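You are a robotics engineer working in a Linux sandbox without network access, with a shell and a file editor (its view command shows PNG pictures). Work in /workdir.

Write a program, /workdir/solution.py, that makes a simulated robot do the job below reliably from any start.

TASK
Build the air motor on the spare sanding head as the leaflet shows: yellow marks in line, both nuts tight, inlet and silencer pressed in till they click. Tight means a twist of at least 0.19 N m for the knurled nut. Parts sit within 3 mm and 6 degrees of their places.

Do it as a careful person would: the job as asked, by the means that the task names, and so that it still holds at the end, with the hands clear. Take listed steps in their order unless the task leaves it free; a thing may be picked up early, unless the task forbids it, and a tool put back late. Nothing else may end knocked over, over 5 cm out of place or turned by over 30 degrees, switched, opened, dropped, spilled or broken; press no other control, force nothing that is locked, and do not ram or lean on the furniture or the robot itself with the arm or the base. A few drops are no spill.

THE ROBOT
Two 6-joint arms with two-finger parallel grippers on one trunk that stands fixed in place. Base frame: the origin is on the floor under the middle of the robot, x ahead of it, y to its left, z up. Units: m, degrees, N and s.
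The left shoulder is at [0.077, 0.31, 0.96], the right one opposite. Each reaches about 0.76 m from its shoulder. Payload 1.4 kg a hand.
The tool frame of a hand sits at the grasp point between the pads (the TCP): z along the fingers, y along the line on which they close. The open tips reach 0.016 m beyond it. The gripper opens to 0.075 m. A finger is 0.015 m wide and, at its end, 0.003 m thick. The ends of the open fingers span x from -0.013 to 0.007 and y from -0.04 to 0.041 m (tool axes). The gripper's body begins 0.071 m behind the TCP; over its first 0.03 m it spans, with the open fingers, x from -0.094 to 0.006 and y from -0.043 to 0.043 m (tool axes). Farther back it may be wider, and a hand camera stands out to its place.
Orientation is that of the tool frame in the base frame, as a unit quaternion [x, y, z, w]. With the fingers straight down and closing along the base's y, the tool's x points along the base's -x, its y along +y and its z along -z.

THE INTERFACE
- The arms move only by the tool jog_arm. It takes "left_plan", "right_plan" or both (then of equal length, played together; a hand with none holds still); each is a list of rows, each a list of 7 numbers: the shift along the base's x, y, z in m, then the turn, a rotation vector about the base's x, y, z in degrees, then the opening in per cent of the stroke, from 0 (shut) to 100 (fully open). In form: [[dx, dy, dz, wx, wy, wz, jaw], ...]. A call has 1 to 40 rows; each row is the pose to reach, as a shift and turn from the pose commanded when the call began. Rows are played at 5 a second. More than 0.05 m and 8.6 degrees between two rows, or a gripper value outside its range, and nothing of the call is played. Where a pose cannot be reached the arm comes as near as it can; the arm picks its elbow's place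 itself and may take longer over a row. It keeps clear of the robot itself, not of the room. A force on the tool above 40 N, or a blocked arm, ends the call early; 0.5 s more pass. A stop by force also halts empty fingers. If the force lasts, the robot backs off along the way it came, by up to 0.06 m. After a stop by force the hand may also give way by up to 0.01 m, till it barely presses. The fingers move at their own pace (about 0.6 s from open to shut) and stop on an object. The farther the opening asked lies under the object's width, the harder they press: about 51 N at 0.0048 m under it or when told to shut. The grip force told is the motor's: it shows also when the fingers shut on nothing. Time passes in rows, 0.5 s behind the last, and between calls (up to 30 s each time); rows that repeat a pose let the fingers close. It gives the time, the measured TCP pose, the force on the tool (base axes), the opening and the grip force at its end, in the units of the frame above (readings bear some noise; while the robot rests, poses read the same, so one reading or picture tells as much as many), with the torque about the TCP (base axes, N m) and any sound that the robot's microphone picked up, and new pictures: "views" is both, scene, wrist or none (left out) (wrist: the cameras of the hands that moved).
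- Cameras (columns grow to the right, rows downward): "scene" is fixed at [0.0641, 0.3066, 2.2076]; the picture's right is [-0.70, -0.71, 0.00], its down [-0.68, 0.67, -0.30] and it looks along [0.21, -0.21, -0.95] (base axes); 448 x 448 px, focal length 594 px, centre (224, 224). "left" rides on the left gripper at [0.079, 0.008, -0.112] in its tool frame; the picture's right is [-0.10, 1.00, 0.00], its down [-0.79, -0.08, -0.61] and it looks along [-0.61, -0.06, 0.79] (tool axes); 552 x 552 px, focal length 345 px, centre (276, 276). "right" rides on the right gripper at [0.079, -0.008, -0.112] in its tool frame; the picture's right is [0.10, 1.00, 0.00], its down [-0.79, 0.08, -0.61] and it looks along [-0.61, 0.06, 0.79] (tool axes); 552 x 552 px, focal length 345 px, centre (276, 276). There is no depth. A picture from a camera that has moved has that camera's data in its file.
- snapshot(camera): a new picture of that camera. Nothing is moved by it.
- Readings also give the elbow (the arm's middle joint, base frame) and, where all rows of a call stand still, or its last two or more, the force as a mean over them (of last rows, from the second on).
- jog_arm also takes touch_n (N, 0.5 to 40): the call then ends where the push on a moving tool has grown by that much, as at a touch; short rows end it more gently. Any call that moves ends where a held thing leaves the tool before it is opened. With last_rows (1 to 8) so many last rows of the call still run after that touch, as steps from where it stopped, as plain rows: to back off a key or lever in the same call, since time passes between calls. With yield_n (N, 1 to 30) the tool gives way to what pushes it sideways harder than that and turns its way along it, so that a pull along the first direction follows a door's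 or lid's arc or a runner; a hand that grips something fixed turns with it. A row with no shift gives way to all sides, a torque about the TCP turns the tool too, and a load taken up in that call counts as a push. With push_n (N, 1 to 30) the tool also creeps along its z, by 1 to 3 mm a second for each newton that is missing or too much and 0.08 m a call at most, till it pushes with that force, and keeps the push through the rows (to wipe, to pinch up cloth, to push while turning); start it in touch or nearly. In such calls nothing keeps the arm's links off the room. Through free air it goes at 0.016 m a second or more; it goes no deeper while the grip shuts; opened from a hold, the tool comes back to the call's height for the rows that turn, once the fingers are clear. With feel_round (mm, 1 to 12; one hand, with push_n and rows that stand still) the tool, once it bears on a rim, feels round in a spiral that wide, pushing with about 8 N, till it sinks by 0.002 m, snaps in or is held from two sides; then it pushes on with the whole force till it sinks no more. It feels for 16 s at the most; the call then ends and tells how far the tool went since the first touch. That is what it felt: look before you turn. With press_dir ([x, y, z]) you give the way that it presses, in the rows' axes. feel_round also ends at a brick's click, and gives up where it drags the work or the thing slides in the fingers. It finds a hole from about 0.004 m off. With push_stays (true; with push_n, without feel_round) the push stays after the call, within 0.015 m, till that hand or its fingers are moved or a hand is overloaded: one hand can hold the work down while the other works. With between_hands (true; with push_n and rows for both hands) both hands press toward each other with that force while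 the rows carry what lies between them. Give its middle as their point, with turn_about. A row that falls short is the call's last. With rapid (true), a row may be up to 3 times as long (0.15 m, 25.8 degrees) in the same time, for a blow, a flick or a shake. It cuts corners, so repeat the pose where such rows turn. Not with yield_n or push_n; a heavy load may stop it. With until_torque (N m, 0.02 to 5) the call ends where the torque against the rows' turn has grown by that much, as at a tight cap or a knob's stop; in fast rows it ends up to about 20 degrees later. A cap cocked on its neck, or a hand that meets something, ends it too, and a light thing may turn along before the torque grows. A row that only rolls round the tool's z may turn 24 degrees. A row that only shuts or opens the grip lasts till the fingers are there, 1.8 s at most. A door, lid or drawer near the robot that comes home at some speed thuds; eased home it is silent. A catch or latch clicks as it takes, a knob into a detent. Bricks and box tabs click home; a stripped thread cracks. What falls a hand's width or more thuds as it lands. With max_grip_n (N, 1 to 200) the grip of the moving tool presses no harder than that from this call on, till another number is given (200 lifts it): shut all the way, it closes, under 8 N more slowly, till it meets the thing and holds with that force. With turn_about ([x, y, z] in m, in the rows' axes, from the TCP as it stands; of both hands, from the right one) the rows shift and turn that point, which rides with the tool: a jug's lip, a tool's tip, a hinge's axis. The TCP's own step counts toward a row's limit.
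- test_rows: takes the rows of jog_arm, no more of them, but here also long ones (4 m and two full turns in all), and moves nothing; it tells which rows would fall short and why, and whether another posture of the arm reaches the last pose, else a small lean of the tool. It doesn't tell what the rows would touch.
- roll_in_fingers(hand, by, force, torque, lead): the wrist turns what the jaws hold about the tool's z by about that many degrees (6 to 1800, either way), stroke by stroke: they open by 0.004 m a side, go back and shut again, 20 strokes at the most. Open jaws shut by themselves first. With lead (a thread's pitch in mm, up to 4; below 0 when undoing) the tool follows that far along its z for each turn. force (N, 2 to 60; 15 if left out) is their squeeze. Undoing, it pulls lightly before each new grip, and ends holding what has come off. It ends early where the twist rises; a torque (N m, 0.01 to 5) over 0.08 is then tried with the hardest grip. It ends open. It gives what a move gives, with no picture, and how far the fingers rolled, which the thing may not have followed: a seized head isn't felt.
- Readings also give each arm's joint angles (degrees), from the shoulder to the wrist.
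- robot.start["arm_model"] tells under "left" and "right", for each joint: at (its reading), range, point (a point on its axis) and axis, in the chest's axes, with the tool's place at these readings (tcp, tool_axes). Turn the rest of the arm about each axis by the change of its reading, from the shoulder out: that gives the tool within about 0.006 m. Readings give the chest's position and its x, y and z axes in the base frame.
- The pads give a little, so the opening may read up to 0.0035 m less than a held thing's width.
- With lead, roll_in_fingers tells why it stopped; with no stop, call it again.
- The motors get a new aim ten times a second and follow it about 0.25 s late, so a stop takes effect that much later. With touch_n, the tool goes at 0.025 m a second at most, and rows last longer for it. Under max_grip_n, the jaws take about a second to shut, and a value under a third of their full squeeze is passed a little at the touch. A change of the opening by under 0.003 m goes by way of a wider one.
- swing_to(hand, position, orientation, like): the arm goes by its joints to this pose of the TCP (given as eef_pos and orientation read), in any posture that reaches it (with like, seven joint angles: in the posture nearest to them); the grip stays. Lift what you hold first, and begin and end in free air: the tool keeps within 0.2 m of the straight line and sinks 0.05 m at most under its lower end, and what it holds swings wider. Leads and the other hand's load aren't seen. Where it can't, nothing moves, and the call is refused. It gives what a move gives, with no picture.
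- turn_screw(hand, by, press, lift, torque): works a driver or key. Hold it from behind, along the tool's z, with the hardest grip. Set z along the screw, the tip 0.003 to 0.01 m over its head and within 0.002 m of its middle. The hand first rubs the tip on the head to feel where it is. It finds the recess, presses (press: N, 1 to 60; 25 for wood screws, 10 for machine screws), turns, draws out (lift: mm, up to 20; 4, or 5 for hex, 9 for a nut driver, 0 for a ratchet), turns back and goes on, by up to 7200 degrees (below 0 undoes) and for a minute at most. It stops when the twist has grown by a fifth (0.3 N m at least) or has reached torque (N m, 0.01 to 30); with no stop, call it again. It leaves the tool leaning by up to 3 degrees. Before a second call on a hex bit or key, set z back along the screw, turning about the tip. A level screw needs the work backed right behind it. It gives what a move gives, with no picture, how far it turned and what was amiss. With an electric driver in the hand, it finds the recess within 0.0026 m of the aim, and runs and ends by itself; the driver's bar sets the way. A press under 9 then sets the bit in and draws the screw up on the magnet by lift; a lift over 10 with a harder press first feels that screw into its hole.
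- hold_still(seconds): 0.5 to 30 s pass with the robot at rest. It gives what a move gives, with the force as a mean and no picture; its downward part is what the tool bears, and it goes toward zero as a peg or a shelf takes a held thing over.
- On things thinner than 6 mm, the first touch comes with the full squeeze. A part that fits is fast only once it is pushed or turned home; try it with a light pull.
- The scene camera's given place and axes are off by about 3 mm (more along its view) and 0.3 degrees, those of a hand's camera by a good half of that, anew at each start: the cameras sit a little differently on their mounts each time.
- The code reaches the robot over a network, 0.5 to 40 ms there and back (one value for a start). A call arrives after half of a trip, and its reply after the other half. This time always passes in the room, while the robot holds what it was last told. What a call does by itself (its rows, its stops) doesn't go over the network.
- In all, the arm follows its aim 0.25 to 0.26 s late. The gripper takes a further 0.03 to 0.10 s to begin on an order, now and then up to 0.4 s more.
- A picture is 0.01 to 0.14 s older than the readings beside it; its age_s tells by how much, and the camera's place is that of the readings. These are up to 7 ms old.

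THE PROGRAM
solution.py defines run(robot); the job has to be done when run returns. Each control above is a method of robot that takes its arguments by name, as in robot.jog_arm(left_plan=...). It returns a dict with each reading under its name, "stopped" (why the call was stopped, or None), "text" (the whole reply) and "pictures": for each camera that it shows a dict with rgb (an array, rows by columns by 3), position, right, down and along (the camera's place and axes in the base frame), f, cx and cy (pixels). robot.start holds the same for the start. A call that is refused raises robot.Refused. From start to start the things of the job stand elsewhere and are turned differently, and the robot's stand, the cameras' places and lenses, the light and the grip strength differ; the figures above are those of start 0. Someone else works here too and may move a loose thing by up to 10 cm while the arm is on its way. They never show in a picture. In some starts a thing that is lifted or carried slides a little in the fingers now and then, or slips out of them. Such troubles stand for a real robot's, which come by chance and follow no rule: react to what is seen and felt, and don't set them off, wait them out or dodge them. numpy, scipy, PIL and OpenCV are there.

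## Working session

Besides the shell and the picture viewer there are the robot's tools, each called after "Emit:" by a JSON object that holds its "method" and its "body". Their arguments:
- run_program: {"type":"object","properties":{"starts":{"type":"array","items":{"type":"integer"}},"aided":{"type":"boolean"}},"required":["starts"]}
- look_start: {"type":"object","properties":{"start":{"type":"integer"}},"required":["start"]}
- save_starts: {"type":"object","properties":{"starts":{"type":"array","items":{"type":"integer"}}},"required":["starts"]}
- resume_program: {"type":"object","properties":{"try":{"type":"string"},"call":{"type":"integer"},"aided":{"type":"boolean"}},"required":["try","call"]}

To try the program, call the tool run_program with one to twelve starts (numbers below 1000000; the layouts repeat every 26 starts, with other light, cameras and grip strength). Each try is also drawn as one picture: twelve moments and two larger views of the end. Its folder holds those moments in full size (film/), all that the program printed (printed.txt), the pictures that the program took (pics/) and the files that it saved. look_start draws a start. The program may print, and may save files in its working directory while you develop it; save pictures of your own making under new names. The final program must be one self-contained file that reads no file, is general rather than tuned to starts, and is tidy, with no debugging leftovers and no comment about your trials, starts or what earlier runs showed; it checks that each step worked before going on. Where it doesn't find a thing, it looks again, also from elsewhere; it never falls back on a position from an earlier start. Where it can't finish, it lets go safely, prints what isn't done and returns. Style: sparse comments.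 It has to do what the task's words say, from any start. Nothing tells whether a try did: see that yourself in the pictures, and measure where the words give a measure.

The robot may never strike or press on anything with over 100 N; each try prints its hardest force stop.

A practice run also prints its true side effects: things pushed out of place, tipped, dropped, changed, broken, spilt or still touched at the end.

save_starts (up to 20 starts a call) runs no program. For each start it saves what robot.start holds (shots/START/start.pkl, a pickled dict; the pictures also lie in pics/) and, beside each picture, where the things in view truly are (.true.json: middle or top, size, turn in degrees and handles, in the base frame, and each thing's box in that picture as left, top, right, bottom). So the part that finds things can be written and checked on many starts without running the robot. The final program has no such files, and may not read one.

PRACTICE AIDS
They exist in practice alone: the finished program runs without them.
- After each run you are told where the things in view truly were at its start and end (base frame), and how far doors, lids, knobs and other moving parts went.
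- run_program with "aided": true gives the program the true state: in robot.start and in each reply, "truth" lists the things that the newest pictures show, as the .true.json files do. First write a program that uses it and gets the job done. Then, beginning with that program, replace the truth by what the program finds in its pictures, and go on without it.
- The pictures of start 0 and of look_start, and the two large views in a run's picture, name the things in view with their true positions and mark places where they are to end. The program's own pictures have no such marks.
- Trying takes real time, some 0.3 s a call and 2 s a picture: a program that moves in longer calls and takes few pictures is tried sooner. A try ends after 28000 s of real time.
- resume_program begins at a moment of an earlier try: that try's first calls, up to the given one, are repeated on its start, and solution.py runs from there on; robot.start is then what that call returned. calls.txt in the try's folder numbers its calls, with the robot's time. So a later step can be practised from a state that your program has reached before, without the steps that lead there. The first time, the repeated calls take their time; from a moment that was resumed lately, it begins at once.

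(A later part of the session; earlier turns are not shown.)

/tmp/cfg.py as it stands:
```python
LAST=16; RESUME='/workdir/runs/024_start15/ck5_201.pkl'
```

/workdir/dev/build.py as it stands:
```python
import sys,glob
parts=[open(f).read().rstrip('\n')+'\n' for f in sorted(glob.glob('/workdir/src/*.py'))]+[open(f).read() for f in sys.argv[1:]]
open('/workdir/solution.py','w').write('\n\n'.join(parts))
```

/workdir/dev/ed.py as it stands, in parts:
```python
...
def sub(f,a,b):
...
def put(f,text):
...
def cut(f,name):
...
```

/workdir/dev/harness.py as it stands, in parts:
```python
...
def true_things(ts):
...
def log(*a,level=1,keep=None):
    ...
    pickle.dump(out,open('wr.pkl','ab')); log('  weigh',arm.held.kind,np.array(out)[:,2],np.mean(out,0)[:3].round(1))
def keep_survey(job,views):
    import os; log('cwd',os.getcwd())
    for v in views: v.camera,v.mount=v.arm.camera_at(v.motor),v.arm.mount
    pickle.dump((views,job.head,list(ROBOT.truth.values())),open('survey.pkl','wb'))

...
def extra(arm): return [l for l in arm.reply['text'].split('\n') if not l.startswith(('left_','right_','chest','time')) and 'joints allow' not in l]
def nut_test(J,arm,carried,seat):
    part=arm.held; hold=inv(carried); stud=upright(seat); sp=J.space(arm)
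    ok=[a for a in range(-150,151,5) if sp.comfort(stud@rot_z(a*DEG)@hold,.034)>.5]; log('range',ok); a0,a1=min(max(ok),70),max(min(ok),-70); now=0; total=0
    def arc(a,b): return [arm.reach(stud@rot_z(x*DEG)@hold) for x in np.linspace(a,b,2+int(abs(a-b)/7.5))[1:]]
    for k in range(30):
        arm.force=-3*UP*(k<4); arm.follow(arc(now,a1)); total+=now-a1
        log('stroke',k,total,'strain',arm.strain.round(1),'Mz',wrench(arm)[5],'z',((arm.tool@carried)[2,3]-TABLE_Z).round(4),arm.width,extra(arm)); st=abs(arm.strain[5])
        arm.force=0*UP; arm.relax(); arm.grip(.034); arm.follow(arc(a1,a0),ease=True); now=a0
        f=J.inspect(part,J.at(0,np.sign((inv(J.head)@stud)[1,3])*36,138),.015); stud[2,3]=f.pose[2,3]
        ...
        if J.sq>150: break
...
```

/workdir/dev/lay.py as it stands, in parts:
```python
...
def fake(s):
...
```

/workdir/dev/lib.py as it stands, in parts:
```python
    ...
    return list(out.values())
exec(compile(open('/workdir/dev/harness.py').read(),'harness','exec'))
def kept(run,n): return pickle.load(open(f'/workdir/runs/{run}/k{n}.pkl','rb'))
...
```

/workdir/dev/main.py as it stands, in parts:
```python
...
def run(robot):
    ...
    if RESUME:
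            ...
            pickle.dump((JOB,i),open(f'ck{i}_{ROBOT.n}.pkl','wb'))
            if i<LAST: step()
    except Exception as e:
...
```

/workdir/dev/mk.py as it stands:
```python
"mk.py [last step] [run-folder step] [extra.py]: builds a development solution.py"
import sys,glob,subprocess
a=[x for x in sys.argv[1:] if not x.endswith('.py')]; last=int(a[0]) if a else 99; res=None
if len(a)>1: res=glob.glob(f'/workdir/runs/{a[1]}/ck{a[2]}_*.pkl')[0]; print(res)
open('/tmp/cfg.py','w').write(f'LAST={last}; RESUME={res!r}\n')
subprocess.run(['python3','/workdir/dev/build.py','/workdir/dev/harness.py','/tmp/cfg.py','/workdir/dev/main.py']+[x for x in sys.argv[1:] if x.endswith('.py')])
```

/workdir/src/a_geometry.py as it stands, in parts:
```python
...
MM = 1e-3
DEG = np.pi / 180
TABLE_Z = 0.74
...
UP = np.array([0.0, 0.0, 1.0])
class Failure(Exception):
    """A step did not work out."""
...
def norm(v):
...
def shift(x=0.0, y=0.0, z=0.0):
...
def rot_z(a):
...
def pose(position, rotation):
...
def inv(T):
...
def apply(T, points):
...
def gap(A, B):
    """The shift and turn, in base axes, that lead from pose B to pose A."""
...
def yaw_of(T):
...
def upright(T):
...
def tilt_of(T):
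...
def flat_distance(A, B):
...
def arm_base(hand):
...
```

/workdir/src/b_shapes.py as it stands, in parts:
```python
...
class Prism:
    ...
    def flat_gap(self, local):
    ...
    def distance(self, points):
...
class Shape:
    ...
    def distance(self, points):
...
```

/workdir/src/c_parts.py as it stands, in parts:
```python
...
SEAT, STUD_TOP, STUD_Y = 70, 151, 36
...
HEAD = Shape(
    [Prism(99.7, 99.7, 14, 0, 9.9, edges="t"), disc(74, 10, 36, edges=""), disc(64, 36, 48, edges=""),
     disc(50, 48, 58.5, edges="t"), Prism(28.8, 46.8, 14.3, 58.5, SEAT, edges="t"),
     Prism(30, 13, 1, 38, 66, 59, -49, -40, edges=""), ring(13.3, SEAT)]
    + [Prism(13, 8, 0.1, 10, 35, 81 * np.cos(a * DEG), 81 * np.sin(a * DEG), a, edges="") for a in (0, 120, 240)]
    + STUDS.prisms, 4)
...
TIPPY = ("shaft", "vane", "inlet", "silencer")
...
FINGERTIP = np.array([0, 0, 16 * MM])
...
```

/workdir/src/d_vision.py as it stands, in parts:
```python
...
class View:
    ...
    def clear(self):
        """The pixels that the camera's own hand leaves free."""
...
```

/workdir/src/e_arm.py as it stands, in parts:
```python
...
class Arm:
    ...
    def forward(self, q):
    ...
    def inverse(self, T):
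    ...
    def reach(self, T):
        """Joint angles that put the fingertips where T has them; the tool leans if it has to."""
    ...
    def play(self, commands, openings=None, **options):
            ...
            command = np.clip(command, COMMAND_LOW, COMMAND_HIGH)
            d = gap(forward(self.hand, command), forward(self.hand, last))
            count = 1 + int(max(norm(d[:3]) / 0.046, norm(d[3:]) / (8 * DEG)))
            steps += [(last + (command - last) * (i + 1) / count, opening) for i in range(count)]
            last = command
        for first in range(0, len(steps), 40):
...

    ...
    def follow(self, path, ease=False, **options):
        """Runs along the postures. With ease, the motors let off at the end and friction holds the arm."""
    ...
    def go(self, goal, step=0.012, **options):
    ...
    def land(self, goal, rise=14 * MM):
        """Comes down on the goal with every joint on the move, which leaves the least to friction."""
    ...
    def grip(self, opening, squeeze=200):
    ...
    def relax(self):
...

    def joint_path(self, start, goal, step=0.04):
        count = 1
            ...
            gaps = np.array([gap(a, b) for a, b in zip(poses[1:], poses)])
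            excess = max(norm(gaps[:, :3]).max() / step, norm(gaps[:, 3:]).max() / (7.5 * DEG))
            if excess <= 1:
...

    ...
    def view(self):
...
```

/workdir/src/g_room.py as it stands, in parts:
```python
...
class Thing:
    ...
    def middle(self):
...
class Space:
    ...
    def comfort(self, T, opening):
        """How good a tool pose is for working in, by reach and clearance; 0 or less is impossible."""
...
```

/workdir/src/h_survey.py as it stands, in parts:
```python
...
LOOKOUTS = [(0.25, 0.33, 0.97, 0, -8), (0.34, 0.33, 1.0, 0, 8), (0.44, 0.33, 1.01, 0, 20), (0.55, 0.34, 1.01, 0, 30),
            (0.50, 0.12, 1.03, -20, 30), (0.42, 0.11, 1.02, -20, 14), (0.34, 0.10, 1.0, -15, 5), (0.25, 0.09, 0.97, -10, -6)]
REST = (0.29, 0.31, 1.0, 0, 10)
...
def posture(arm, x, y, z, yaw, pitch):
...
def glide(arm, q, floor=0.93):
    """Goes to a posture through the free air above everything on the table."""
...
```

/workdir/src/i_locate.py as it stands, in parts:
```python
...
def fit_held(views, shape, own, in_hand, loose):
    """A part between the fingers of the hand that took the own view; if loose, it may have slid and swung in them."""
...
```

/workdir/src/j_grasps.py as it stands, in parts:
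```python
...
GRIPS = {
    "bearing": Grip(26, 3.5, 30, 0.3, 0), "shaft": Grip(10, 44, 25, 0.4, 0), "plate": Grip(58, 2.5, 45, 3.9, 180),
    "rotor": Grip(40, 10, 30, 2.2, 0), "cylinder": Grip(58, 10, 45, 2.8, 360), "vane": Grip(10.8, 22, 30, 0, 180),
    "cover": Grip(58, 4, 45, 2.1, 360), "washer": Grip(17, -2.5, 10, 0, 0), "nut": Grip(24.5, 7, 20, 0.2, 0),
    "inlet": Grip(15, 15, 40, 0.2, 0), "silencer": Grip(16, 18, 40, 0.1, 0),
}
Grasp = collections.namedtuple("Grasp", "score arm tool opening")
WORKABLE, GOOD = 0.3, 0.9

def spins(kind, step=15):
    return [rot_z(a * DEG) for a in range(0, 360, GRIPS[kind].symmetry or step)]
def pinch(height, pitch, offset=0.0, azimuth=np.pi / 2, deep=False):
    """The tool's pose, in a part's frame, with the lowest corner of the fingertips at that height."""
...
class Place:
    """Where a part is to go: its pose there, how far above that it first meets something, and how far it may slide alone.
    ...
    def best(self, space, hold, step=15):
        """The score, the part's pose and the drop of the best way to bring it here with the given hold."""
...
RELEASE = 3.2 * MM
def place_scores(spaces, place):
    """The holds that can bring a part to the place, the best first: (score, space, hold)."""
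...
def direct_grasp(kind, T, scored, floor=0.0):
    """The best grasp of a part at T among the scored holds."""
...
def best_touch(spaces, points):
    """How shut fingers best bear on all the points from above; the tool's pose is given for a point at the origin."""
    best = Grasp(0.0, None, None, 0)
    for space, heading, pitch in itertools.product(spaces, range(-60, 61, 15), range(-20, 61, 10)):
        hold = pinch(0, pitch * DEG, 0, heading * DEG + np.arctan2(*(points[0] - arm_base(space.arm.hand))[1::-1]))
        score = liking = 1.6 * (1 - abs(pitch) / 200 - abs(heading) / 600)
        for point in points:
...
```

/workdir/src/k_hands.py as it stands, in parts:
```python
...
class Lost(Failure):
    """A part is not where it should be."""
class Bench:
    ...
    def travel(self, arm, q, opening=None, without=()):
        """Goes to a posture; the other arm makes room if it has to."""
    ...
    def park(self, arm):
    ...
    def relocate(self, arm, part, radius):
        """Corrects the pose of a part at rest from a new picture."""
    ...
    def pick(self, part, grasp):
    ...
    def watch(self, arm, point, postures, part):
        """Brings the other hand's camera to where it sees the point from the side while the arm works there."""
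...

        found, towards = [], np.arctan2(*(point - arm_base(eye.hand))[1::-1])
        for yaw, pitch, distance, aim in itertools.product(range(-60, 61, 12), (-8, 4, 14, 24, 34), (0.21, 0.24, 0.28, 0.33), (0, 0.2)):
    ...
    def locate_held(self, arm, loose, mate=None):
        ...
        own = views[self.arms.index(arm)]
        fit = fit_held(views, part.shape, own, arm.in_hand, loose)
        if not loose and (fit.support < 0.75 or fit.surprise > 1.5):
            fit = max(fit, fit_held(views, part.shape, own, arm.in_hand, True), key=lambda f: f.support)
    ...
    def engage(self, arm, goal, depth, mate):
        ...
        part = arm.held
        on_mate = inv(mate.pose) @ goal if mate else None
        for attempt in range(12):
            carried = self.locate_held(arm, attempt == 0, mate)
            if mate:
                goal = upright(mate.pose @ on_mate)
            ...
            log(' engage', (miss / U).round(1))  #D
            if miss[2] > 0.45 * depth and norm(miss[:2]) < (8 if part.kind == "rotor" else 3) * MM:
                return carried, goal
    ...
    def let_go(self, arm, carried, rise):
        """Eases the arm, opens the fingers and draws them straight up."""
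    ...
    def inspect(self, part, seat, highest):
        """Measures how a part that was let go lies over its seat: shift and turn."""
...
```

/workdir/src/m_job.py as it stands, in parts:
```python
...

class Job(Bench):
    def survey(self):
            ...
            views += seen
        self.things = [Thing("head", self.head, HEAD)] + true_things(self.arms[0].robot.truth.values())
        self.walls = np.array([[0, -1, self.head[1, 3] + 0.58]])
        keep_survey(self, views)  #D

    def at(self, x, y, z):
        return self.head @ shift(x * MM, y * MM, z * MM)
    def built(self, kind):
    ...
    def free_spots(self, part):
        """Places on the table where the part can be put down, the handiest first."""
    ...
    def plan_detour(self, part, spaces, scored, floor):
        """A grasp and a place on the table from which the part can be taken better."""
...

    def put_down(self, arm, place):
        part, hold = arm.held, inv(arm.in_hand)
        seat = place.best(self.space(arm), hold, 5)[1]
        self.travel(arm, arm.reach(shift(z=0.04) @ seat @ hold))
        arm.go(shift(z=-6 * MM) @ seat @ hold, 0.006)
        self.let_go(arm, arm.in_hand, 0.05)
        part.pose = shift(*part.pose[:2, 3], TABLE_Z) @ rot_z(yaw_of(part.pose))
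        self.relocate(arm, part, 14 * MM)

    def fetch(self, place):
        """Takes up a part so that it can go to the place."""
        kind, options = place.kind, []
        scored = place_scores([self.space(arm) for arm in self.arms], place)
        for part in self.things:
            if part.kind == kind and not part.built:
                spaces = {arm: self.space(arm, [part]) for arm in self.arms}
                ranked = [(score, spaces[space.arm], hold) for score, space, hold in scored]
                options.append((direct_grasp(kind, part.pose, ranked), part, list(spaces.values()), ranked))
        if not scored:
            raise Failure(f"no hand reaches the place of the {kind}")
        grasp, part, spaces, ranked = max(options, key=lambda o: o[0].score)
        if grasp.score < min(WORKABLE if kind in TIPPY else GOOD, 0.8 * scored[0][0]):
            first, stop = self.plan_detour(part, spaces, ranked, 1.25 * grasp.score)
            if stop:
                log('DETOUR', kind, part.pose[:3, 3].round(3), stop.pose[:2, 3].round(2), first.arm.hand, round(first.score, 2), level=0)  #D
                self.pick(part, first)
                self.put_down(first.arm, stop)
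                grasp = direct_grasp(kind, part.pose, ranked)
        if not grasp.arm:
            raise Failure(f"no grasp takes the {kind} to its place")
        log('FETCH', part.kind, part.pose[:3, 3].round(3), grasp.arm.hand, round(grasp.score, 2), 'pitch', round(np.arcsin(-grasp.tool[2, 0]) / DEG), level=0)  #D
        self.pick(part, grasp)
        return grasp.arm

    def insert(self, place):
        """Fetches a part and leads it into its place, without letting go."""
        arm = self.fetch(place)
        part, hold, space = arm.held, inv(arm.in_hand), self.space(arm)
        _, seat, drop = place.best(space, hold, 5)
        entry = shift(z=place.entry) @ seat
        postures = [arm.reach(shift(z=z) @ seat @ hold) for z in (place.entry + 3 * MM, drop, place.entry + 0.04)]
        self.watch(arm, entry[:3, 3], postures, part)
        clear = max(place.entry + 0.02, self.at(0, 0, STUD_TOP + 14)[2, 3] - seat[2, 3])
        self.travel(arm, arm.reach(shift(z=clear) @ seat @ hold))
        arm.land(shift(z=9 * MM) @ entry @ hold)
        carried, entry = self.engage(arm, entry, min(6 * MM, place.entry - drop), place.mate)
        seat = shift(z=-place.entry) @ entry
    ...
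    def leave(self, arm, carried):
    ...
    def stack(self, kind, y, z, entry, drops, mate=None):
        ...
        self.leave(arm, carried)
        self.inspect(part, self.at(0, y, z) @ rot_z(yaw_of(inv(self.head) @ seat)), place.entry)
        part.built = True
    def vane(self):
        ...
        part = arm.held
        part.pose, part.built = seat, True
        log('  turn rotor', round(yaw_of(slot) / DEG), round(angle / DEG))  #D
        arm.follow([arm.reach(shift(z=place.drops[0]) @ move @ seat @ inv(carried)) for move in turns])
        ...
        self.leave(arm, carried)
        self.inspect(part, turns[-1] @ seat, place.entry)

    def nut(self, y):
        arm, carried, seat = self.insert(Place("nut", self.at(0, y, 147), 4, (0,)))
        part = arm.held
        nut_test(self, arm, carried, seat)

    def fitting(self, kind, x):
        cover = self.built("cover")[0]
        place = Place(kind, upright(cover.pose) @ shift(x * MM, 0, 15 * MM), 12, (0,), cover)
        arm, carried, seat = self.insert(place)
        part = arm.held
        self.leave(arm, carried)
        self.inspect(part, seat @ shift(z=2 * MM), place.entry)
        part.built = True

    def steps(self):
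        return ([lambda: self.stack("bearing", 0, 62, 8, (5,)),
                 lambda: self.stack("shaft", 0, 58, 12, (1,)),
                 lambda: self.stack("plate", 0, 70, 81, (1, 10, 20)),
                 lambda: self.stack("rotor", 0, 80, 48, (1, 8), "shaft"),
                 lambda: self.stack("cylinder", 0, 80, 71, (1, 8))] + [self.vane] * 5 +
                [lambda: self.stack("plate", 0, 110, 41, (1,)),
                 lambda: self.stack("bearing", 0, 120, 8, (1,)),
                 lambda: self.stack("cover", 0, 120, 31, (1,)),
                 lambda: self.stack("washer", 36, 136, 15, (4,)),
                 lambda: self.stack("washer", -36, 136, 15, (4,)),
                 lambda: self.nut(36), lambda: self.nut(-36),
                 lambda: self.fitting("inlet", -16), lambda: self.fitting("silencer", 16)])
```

```bash
cd /workdir/dev; cat > t.py <<'E'
from ed import *
cut('e','sink')
put('e','''
    def twist(self, point):
        """The torque on the tool about the upright line through the point."""
        force, torque = (np.array(self.reply[self.hand + name]) for name in ("_force", "_ft_torque"))
        return (torque + np.cross(self.tool[:3, 3] - point, force))[2]
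''')
sub('e','''            d = gap(forward(self.hand, command), forward(self.hand, last))
            count = 1 + int(max(norm(d[:3]) / 0.046, norm(d[3:]) / (8 * DEG)))
            steps += [(last + (command - last) * (i + 1) / count, opening) for i in range(count)]
''','''            steps += [(step, opening) for step in self.joint_path(last, command, 0.047, 8.2 * DEG)]
''')
sub('e','def joint_path(self, start, goal, step=0.04):','def joint_path(self, start, goal, step=0.04, turn_step=7.5 * DEG):')
sub('e','norm(gaps[:, 3:]).max() / (7.5 * DEG))','norm(gaps[:, 3:]).max() / turn_step)')
put('j','''
def best_sweep(spaces, seat, opening):
    """The arm, the hold and the two ends of the widest arc through which a nut over the seat can be turned."""
    sweeps = []
    for space, pitch in itertools.product(spaces, range(0, 51, 5)):
        hold = pinch(GRIPS["nut"].height * MM, pitch * DEG, 0, heading(space.arm, seat))

        def free(angle):
            tools = [shift(*(seat + z * UP)) @ rot_z(angle) @ hold for z in (0, 8 * MM)]
            return all(space.arm.inverse(T)[2] > 46 * DEG and space.comfort(T, opening) > 0.5 for T in tools)

        ends = [max(itertools.takewhile(free, way * np.arange(0, 81, 5) * DEG), key=abs, default=0.0) for way in (-1, 1)]
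        sweeps.append((space.arm, hold, *ends))
    return max(sweeps, key=lambda sweep: sweep[3] - sweep[2])
''')
sub('j','''    for space, heading, pitch in itertools.product(spaces, range(-60, 61, 15), range(-20, 61, 10)):
        hold = pinch(0, pitch * DEG, 0, heading * DEG + np.arctan2(*(points[0] - arm_base(space.arm.hand))[1::-1]))
        score = liking = 1.6 * (1 - abs(pitch) / 200 - abs(heading) / 600)''','''    for space, yaw, pitch in itertools.product(spaces, range(-60, 61, 15), range(-20, 61, 10)):
        hold = pinch(0, pitch * DEG, 0, yaw * DEG + heading(space.arm, points[0]))
        score = liking = 1.6 * (1 - abs(pitch) / 200 - abs(yaw) / 600)''')
sub('j','''def spins(kind''','''def heading(arm, point):
    return np.arctan2(*(point - arm_base(arm.hand))[1::-1])


def spins(kind''')
sub('k','np.arctan2(*(point - arm_base(eye.hand))[1::-1])','heading(eye, point)')
sub('k','''        fit = fit_held(views, part.shape, own, arm.in_hand, loose)
        if not loose and (fit.support < 0.75 or fit.surprise > 1.5):''','''        hidden = part.kind == "washer"
        fit = fit_held(views, part.shape, own, arm.in_hand, loose and not hidden)
        if not (loose or hidden) and (fit.support < 0.75 or fit.surprise > 1.5):''')
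sub('k','''        on_mate = inv(mate.pose) @ goal if mate else None
''','''        on_mate = inv(mate.pose) @ goal if mate else None
        if mate and mate.kind == "shaft":
            on_mate[:2, 3] = 0
''')
sub('k','''            if miss[2] > 0.45 * depth and norm(miss[:2]) < (8 if part.kind == "rotor" else 3) * MM:''','''            if miss[2] > 0.6 * depth and norm(miss[:2]) < (4 if part.kind == "washer" else 8) * MM:''')
put('k','''
    def press(self, part, depth):
        """Bears on the high side of a part with shut fingers."""
        spots = PRESS_RADII.get(part.kind, 0) * MM * np.array([[np.cos(a), np.sin(a), 0] for a in np.arange(12) * np.pi / 6])
        spots[:, 2] = [max(p.z1 for p in part.shape.solids if p.flat_gap(apply(p.into, spot)) < 0) for spot in spots]
        spots = np.unique(apply(part.pose, spots), axis=0)
        spots = spots[spots[:, 2] > spots[:, 2].max() - max(0.4 * MM, 0.2 * np.ptp(spots[:, 2]))]
        spaces = [self.space(arm, [part]) for arm in self.arms]
        touch, spot = max(((best_touch(spaces, [s + 0.02 * UP, s - min(depth, 6 * MM) * UP]), s) for s in spots), key=lambda t: t[0].score)
        arm = touch.arm
        if not arm:
            raise Failure(f"no hand can press the {part.kind} down")
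        log('  PRESS', part.kind, arm.hand, round(touch.score, 2), round(depth / MM, 1), level=0)  #D
        above, on = (shift(*(spot + z * UP)) @ touch.tool for z in (0.03, 4 * MM))
        space = spaces[self.arms.index(arm)]
        depth = max(d for d in np.linspace(0, depth, 8) if d <= 6 * MM or space.comfort(shift(z=-4 * MM - d) @ on, 0) > 0)
        self.watch(arm, spot, [arm.reach(on), arm.reach(above)], part)
        self.travel(arm, arm.reach(above), MM)
        arm.land(on)
        arm.force, arm.force_point = -5 * UP, FINGERTIP
        arm.go(shift(z=-4 * MM - depth) @ on, 0.004)
        arm.force = np.zeros(3)
        arm.go(above)
''')
put('k','''
    def settle(self, part, seat, highest):
        """Makes sure that a part that was let go lies on its seat, and presses it there if it hangs."""
        for attempt in range(5):
            if self.inspect(part, seat, highest).support < 0.4:
                raise Lost(f"the {part.kind} is not seen in its place")
            height, slack = part.pose[2, 3] - seat[2, 3], (1.4 + 0.3 * attempt) * MM
            if height < slack and tilt_of(part.pose) * part.shape.reach < slack:
                return
            self.press(part, max(height, 0))
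        raise Failure(f"the {part.kind} does not go down to its seat")
''')
sub('j','''Grasp = collections''','''PRESS_RADII = {"bearing": 9.5, "plate": 20, "rotor": 14, "cylinder": 26.5, "cover": 21, "washer": 6.5, "nut": 8}
Grasp = collections''')
sub('m','''        self.things = [Thing("head", self.head, HEAD)] + true_things(self.arms[0].robot.truth.values())
''','''        self.things = [Thing("head", self.head, HEAD)]
        self.take_stock(views)
''')
sub('m','''    def at(self, x, y, z):''','''    def take_stock(self, views):
        self.things = [t for t in self.things if t.built or t.kind == "head"] + stock_from_truth(self)

    def look_again(self):
        ROBOT.truth.clear()  #D
        views = []
        for arm in self.arms:
            arm.opening = 2 * MM
            for lookout in LOOKOUTS:
                glide(arm, posture(arm, *lookout))
                views.append(arm.view())
            glide(arm, posture(arm, *REST))
        self.take_stock(views)
        keep_survey(self, views, ROBOT.n)  #D

    def recover(self):
        """Draws the hands back after a mishap and, if they are empty, looks where everything is now."""
        for arm in sorted(self.arms, key=lambda a: -a.tool[2, 3]):
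            if arm.held and arm.width < (GRIPS[arm.held.kind].width - 5) * MM:
                arm.held = None
            arm.force = GRIPS[arm.held.kind].weight * UP if arm.held else np.zeros(3)
            if not arm.held and arm.width > arm.opening + 2 * MM:
                arm.grip(arm.width + 2 * RELEASE)
            low = self.at(0, 0, STUD_TOP + 45)[2, 3] - apply(arm.tool, FINGERTIP)[2]
            if low > 0:
                arm.go(shift(z=low if flat_distance(arm.tool, self.head) < 0.07 else min(low, 0.06)) @ arm.tool, 0.01)
            self.park(arm)
        if not any(arm.held for arm in self.arms):
            self.look_again()

    def attempt(self, step):
        for last in (False, False, False, True):
            try:
                return step()
            except Failure as trouble:
                log('TROUBLE', trouble, level=-1)  #D
                if last:
                    raise
                self.recover()

    def at(self, x, y, z):''')
put('m','''
    def put_down(self, arm, place):
        part, hold = arm.held, inv(arm.in_hand)
        seat = place.best(self.space(arm), hold, 5)[1]
        if seat is None:
            raise Failure(f"the {part.kind} cannot be put down as it is held")
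        self.travel(arm, arm.reach(shift(z=0.04) @ seat @ hold))
        arm.go(shift(z=-6 * MM) @ seat @ hold, 0.006)
        self.let_go(arm, arm.in_hand, 0.05)
        part.pose = shift(*part.pose[:2, 3], TABLE_Z) @ rot_z(yaw_of(part.pose))
        self.relocate(arm, part, 14 * MM)
        self.park(arm)
''')
put('m','''
    def fetch(self, place):
        """Takes up a part so that it can go to the place."""
        kind, options = place.kind, []
        for arm in self.arms:
            if arm.held and arm.held.kind == kind and place.best(self.space(arm), inv(arm.in_hand), 5)[0] > 0:
                return arm
            if arm.held:
                self.unload(arm)
        scored = place_scores([self.space(arm) for arm in self.arms], place)
        for part in self.things:
            if part.kind == kind and not part.built:
                riders = self.riders(part)
                spaces = {arm: self.space(arm, [part] + riders) for arm in self.arms}
                ranked = [(score, spaces[space.arm], hold) for score, space, hold in scored]
                options.append((direct_grasp(kind, part.pose, ranked), part, riders, list(spaces.values()), ranked))
        if not options:
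            raise Lost(f"no {kind} is to be seen")
        if not scored:
            raise Failure(f"no hand reaches the place of the {kind}")
        grasp, part, riders, spaces, ranked = max(options, key=lambda o: o[0].score * (0.5 if o[2] else 1))
        if riders:
            self.set_aside(riders[0])
            return self.fetch(place)
        if grasp.score < min(WORKABLE if kind in TIPPY else GOOD, 0.8 * scored[0][0]):
            first, stop = self.plan_detour(part, spaces, ranked, 1.25 * grasp.score)
            if stop:
                log('DETOUR', kind, part.pose[:3, 3].round(3), stop.pose[:2, 3].round(2), first.arm.hand, round(first.score, 2), level=0)  #D
                self.pick(part, first)
                self.put_down(first.arm, stop)
                grasp = direct_grasp(kind, part.pose, ranked)
        if not grasp.arm:
            raise Failure(f"no grasp takes the {kind} to its place")
        log('FETCH', part.kind, part.pose[:3, 3].round(3), grasp.arm.hand, round(grasp.score, 2), 'pitch', round(np.arcsin(-grasp.tool[2, 0]) / DEG), level=0)  #D
        self.pick(part, grasp)
        return grasp.arm
''')
sub('m','''    def fetch(self, place):''','''    def unload(self, arm):
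        """Puts what the hand holds on a free spot of the table."""
        part, space = arm.held, self.space(arm)
        places = [Place(part.kind, spot @ rot_z(yaw * DEG), 15) for spot in self.free_spots(part)[:8]
                  for yaw in range(0, GRIPS[part.kind].symmetry or 1, 30)]
        self.put_down(arm, max(places, key=lambda place: min(place.best(space, inv(arm.in_hand))[0], 1.4)))

    def riders(self, part):
        """The loose things that rest on a part or lean on it."""
        return [t for t in self.things if t.kind in GRIPS and not t.built and t.middle[2] > part.middle[2] + 3 * MM
                and part.shape.distance(apply(inv(part.pose), t.cloud - 5 * MM * UP)).min() < -1.5 * MM]

    def set_aside(self, part):
        spaces = [self.space(arm, [part]) for arm in self.arms]
        grasp, stop = self.plan_detour(part, spaces, place_scores(spaces, Place(part.kind, self.at(0, 0, STUD_TOP + 20))), 0.0)
        if not stop:
            raise Failure(f"the {part.kind} cannot be moved out of the way")
        log('ASIDE', part.kind, part.pose[:3, 3].round(3), stop.pose[:2, 3].round(2), grasp.arm.hand, round(grasp.score, 2), level=0)  #D
        self.pick(part, grasp)
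        self.put_down(grasp.arm, stop)

    def fetch(self, place):''')
sub('m','''        entry = shift(z=place.entry) @ seat
''','''        if seat is None:
            raise Failure(f"the {part.kind} cannot be put in as it is held")
        entry = shift(z=place.entry) @ seat
''')
sub('m','''        self.inspect(part, self.at(0, y, z) @ rot_z''','''        self.settle(part, self.at(0, y, z) @ rot_z''')
sub('m','''self.inspect(part, turns[-1] @ seat, place.entry)''','''self.settle(part, turns[-1] @ seat, place.entry)
        part.built = True''')
sub('m','''        part.pose, part.built = seat, True
''','')
put('m','''
    def nut(self, y):
        pass
''')
sub('m','''    def nut(self, y):
        pass
''','''    def tighten(self, y):
        """Runs a nut down stroke by stroke; near its seat the strokes go in short pieces, till the twist is there."""
        seat, opening = self.at(0, y, 138), 34 * MM
        nut = min(self.built("nut"), key=lambda t: flat_distance(t.pose, seat))
        arm, hold, last, first = best_sweep([self.space(a, [nut]) for a in self.arms], seat[:3, 3], opening)
        if first - last < 20 * DEG:
            raise Failure("no hand has room to turn the nut")
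        height = nut.pose[2, 3] - seat[2, 3]

        def tool(angle, rise=0.0):
            return shift(*seat[:3, 3]) @ shift(z=max(height, 0) + rise) @ rot_z(angle) @ hold

        def arc(a, b):
            return np.linspace(a, b, 2 + int(abs(a - b) / (7.5 * DEG)))[1:]

        self.watch(arm, seat[:3, 3], [arm.reach(tool(a, z)) for a in (first, 0, last) for z in (0, 0.04)], nut)
        self.travel(arm, arm.reach(tool(0, 0.035)), opening)
        arm.land(tool(0), 0.025)
        angle, idle, squeeze, near = 0.0, [0.06], 34, False
        for stroke in range(70):
            near = near or height < 0.8 * MM
            begin, end = np.clip((first, last), -35 * DEG, 35 * DEG) if near else (first, last)
            arm.follow([arm.reach(tool(a)) for a in arc(angle, begin)], ease=True)
            if stroke % 4 == 3:
                self.inspect(nut, seat, 0.012)
                height = nut.pose[2, 3] - seat[2, 3]
                near = near and height < 1.5 * MM
            arm.grip(0, squeeze if near else 20)
            arm.force, arm.force_point = -3 * UP * (height > 6.5 * MM), FINGERTIP
            angles, twists = arc(begin, end), []
            for piece in np.array_split(angles, max(len(angles) // 2, 1) if near else 1):
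                arm.follow([arm.reach(tool(a)) for a in piece])
                angle = piece[-1]
                twists.append(arm.twist(seat[:3, 3]) - np.median(idle))
                if twists[-1] > NUT_TWIST or arm.width < 0.02 or np.sum(np.greater(twists, NUT_TWIST / 2)) > 2:
                    break
            log('  stroke', stroke, round(height / MM, 1), round((begin - angle) / DEG), np.round(twists, 2), round(np.median(idle), 2), squeeze * near, arm.width)  #D
            tight, resisted = near and twists[-1] > NUT_TWIST, max(twists) > NUT_TWIST / 2 or arm.width < 0.02
            arm.force = np.zeros(3)
            arm.relax()
            arm.grip(opening)
            if tight:
                arm.go(tool(angle, 0.035))
                self.inspect(nut, seat, 0.012)
                if nut.pose[2, 3] - seat[2, 3] > 1.5 * MM:
                    raise Failure("the nut binds above its seat")
                return
            if resisted:
                near, squeeze = True, min(squeeze + 8 * near, 60)
            else:
                height -= (begin - angle) / (2 * np.pi) * THREAD_PITCH
                idle += [twists[-1] + np.median(idle)] * (not near)
        raise Failure("the nut does not get tight")
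''')
sub('m','class Job(Bench):','''THREAD_PITCH, NUT_TWIST = 1.25 * MM, 0.26


class Job(Bench):''')
put('m','''
    def fitting(self, kind, x):
        cover = self.built("cover")[0]
        for arm in self.arms:
            arm.heard.clear()
        arm, carried, seat = self.insert(Place(kind, upright(cover.pose) @ shift(x * MM, 0, 15 * MM), 12, (0,), cover))
        part, goal = arm.held, seat @ inv(carried)
        for push in (8, 16, 24):
            if not any("snap" in sound or "click" in sound for sound in arm.heard):
                log('  push', push)  #D
                arm.force, arm.force_point = -push * UP, carried[:3, 3]
                arm.go(goal)
        clicked = any("snap" in sound or "click" in sound for sound in arm.heard)
        self.leave(arm, carried)
        if not clicked:
            self.settle(part, seat @ shift(z=2 * MM), 0.012)
        part.built = True
''')
sub('m','''lambda: self.nut(36), lambda: self.nut(-36),''','''lambda: self.stack("nut", 36, 145.5, 5.5, (0,)), lambda: self.tighten(36),
                 lambda: self.stack("nut", -36, 145.5, 5.5, (0,)), lambda: self.tighten(-36),''')
sub('m','self.stack("bearing", 0, 120, 8, (1,))','self.stack("bearing", 0, 120, 8, (1,), "shaft")')
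sub('dev/harness.py','''def keep_survey(job,views):
    import os; log('cwd',os.getcwd())''','''def stock_from_truth(J):
    ts=[]
    for t in true_things(ROBOT.truth.values())[::-1]:
        if not(flat_distance(t.pose,J.head)<.05 and t.pose[2,3]>.79) and not any(u.kind==t.kind and flat_distance(u.pose,t.pose)<.01 for u in ts): ts.append(t)
    return ts
def keep_survey(job,views,n=''):''')
sub('dev/harness.py',"open('survey.pkl','wb')","open(f'survey{n}.pkl','wb')")
sub('dev/main.py','if i<LAST: step()','if i<LAST: log("STEP",i,round(time.time()-t0),ROBOT.last.get("time_s") if "last" in ROBOT.__dict__ else 0,level=0); JOB.attempt(step)')
s=open('/workdir/dev/harness.py').read(); s=s[:s.index('def nut_test')]; open('/workdir/dev/harness.py','w').write(s)
E
python3 t.py; cat > t.py <<'E'
from lay import *
for s in (0,1,2,4,5,6,8):
    J=fake(s); 
    for k,z in (('cylinder',80),('cover',120)): t=Thing(k,J.at(0,0,z)); t.built=True; J.things.append(t)
    for y in (36,-36):
        t0=time.time(); a,h,l,f=best_sweep([J.space(a) for a in J.arms],J.at(0,y,138)[:3,3],.034); print(s,J.head[:2,3].round(2),a.hand,round(np.arcsin(-h[2,0])/DEG),round(l/DEG),round(f/DEG),round(time.time()-t0,1))
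E
python3 t.py; df -h /workdir | tail -1; du -sh ../runs/030_start15; free -m | head -2
```

```text
0 [ 0.49 -0.  ] left 45 -75 75 0.3
0 [ 0.49 -0.  ] right 40 -75 75 0.3
1 [0.44 0.05] left 5 -80 80 0.4
1 [0.44 0.05] left 15 -80 80 0.4
2 [ 0.54 -0.05] right 50 -60 60 0.2
2 [ 0.54 -0.05] right 50 -70 70 0.2
4 [ 0.54 -0.  ] left 45 -60 60 0.2
4 [ 0.54 -0.  ] right 50 -60 65 0.2
5 [ 0.44 -0.1 ] right 5 -80 80 0.4
5 [ 0.44 -0.1 ] right 0 -80 80 0.4
6 [ 0.44 -0.05] right 10 -80 80 0.4
6 [ 0.44 -0.05] right 5 -80 80 0.4
8 [ 0.39 -0.  ] left 0 -80 80 0.6
8 [ 0.39 -0.  ] left 10 -80 80 0.6
/dev/vda        252G  4.4G   77G   6% /
221M	../runs/030_start15
               total        used        free      shared  buff/cache   available
Mem:            3984         352        3577          13         282        3632
```

```bash
cd /workdir/dev; python3 - <<'E'
from ed import *
sub('j','''        sweeps.append((space.arm, hold, *ends))
    return max(sweeps, key=lambda sweep: sweep[3] - sweep[2])''','''        sweeps.append((ends[1] - ends[0] - pitch ** 2 / 50 * DEG, space.arm, hold, *ends))
    return max(sweeps, key=lambda sweep: sweep[0])[1:]''')
E
python3 t.py | head -6; python3 mk.py 21
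```

```text
0 [ 0.49 -0.  ] left 35 -70 70 0.3
0 [ 0.49 -0.  ] right 30 -70 70 0.3
1 [0.44 0.05] left 5 -80 80 0.4
1 [0.44 0.05] left 15 -80 80 0.4
2 [ 0.54 -0.05] right 50 -60 60 0.2
2 [ 0.54 -0.05] right 40 -65 65 0.2
```

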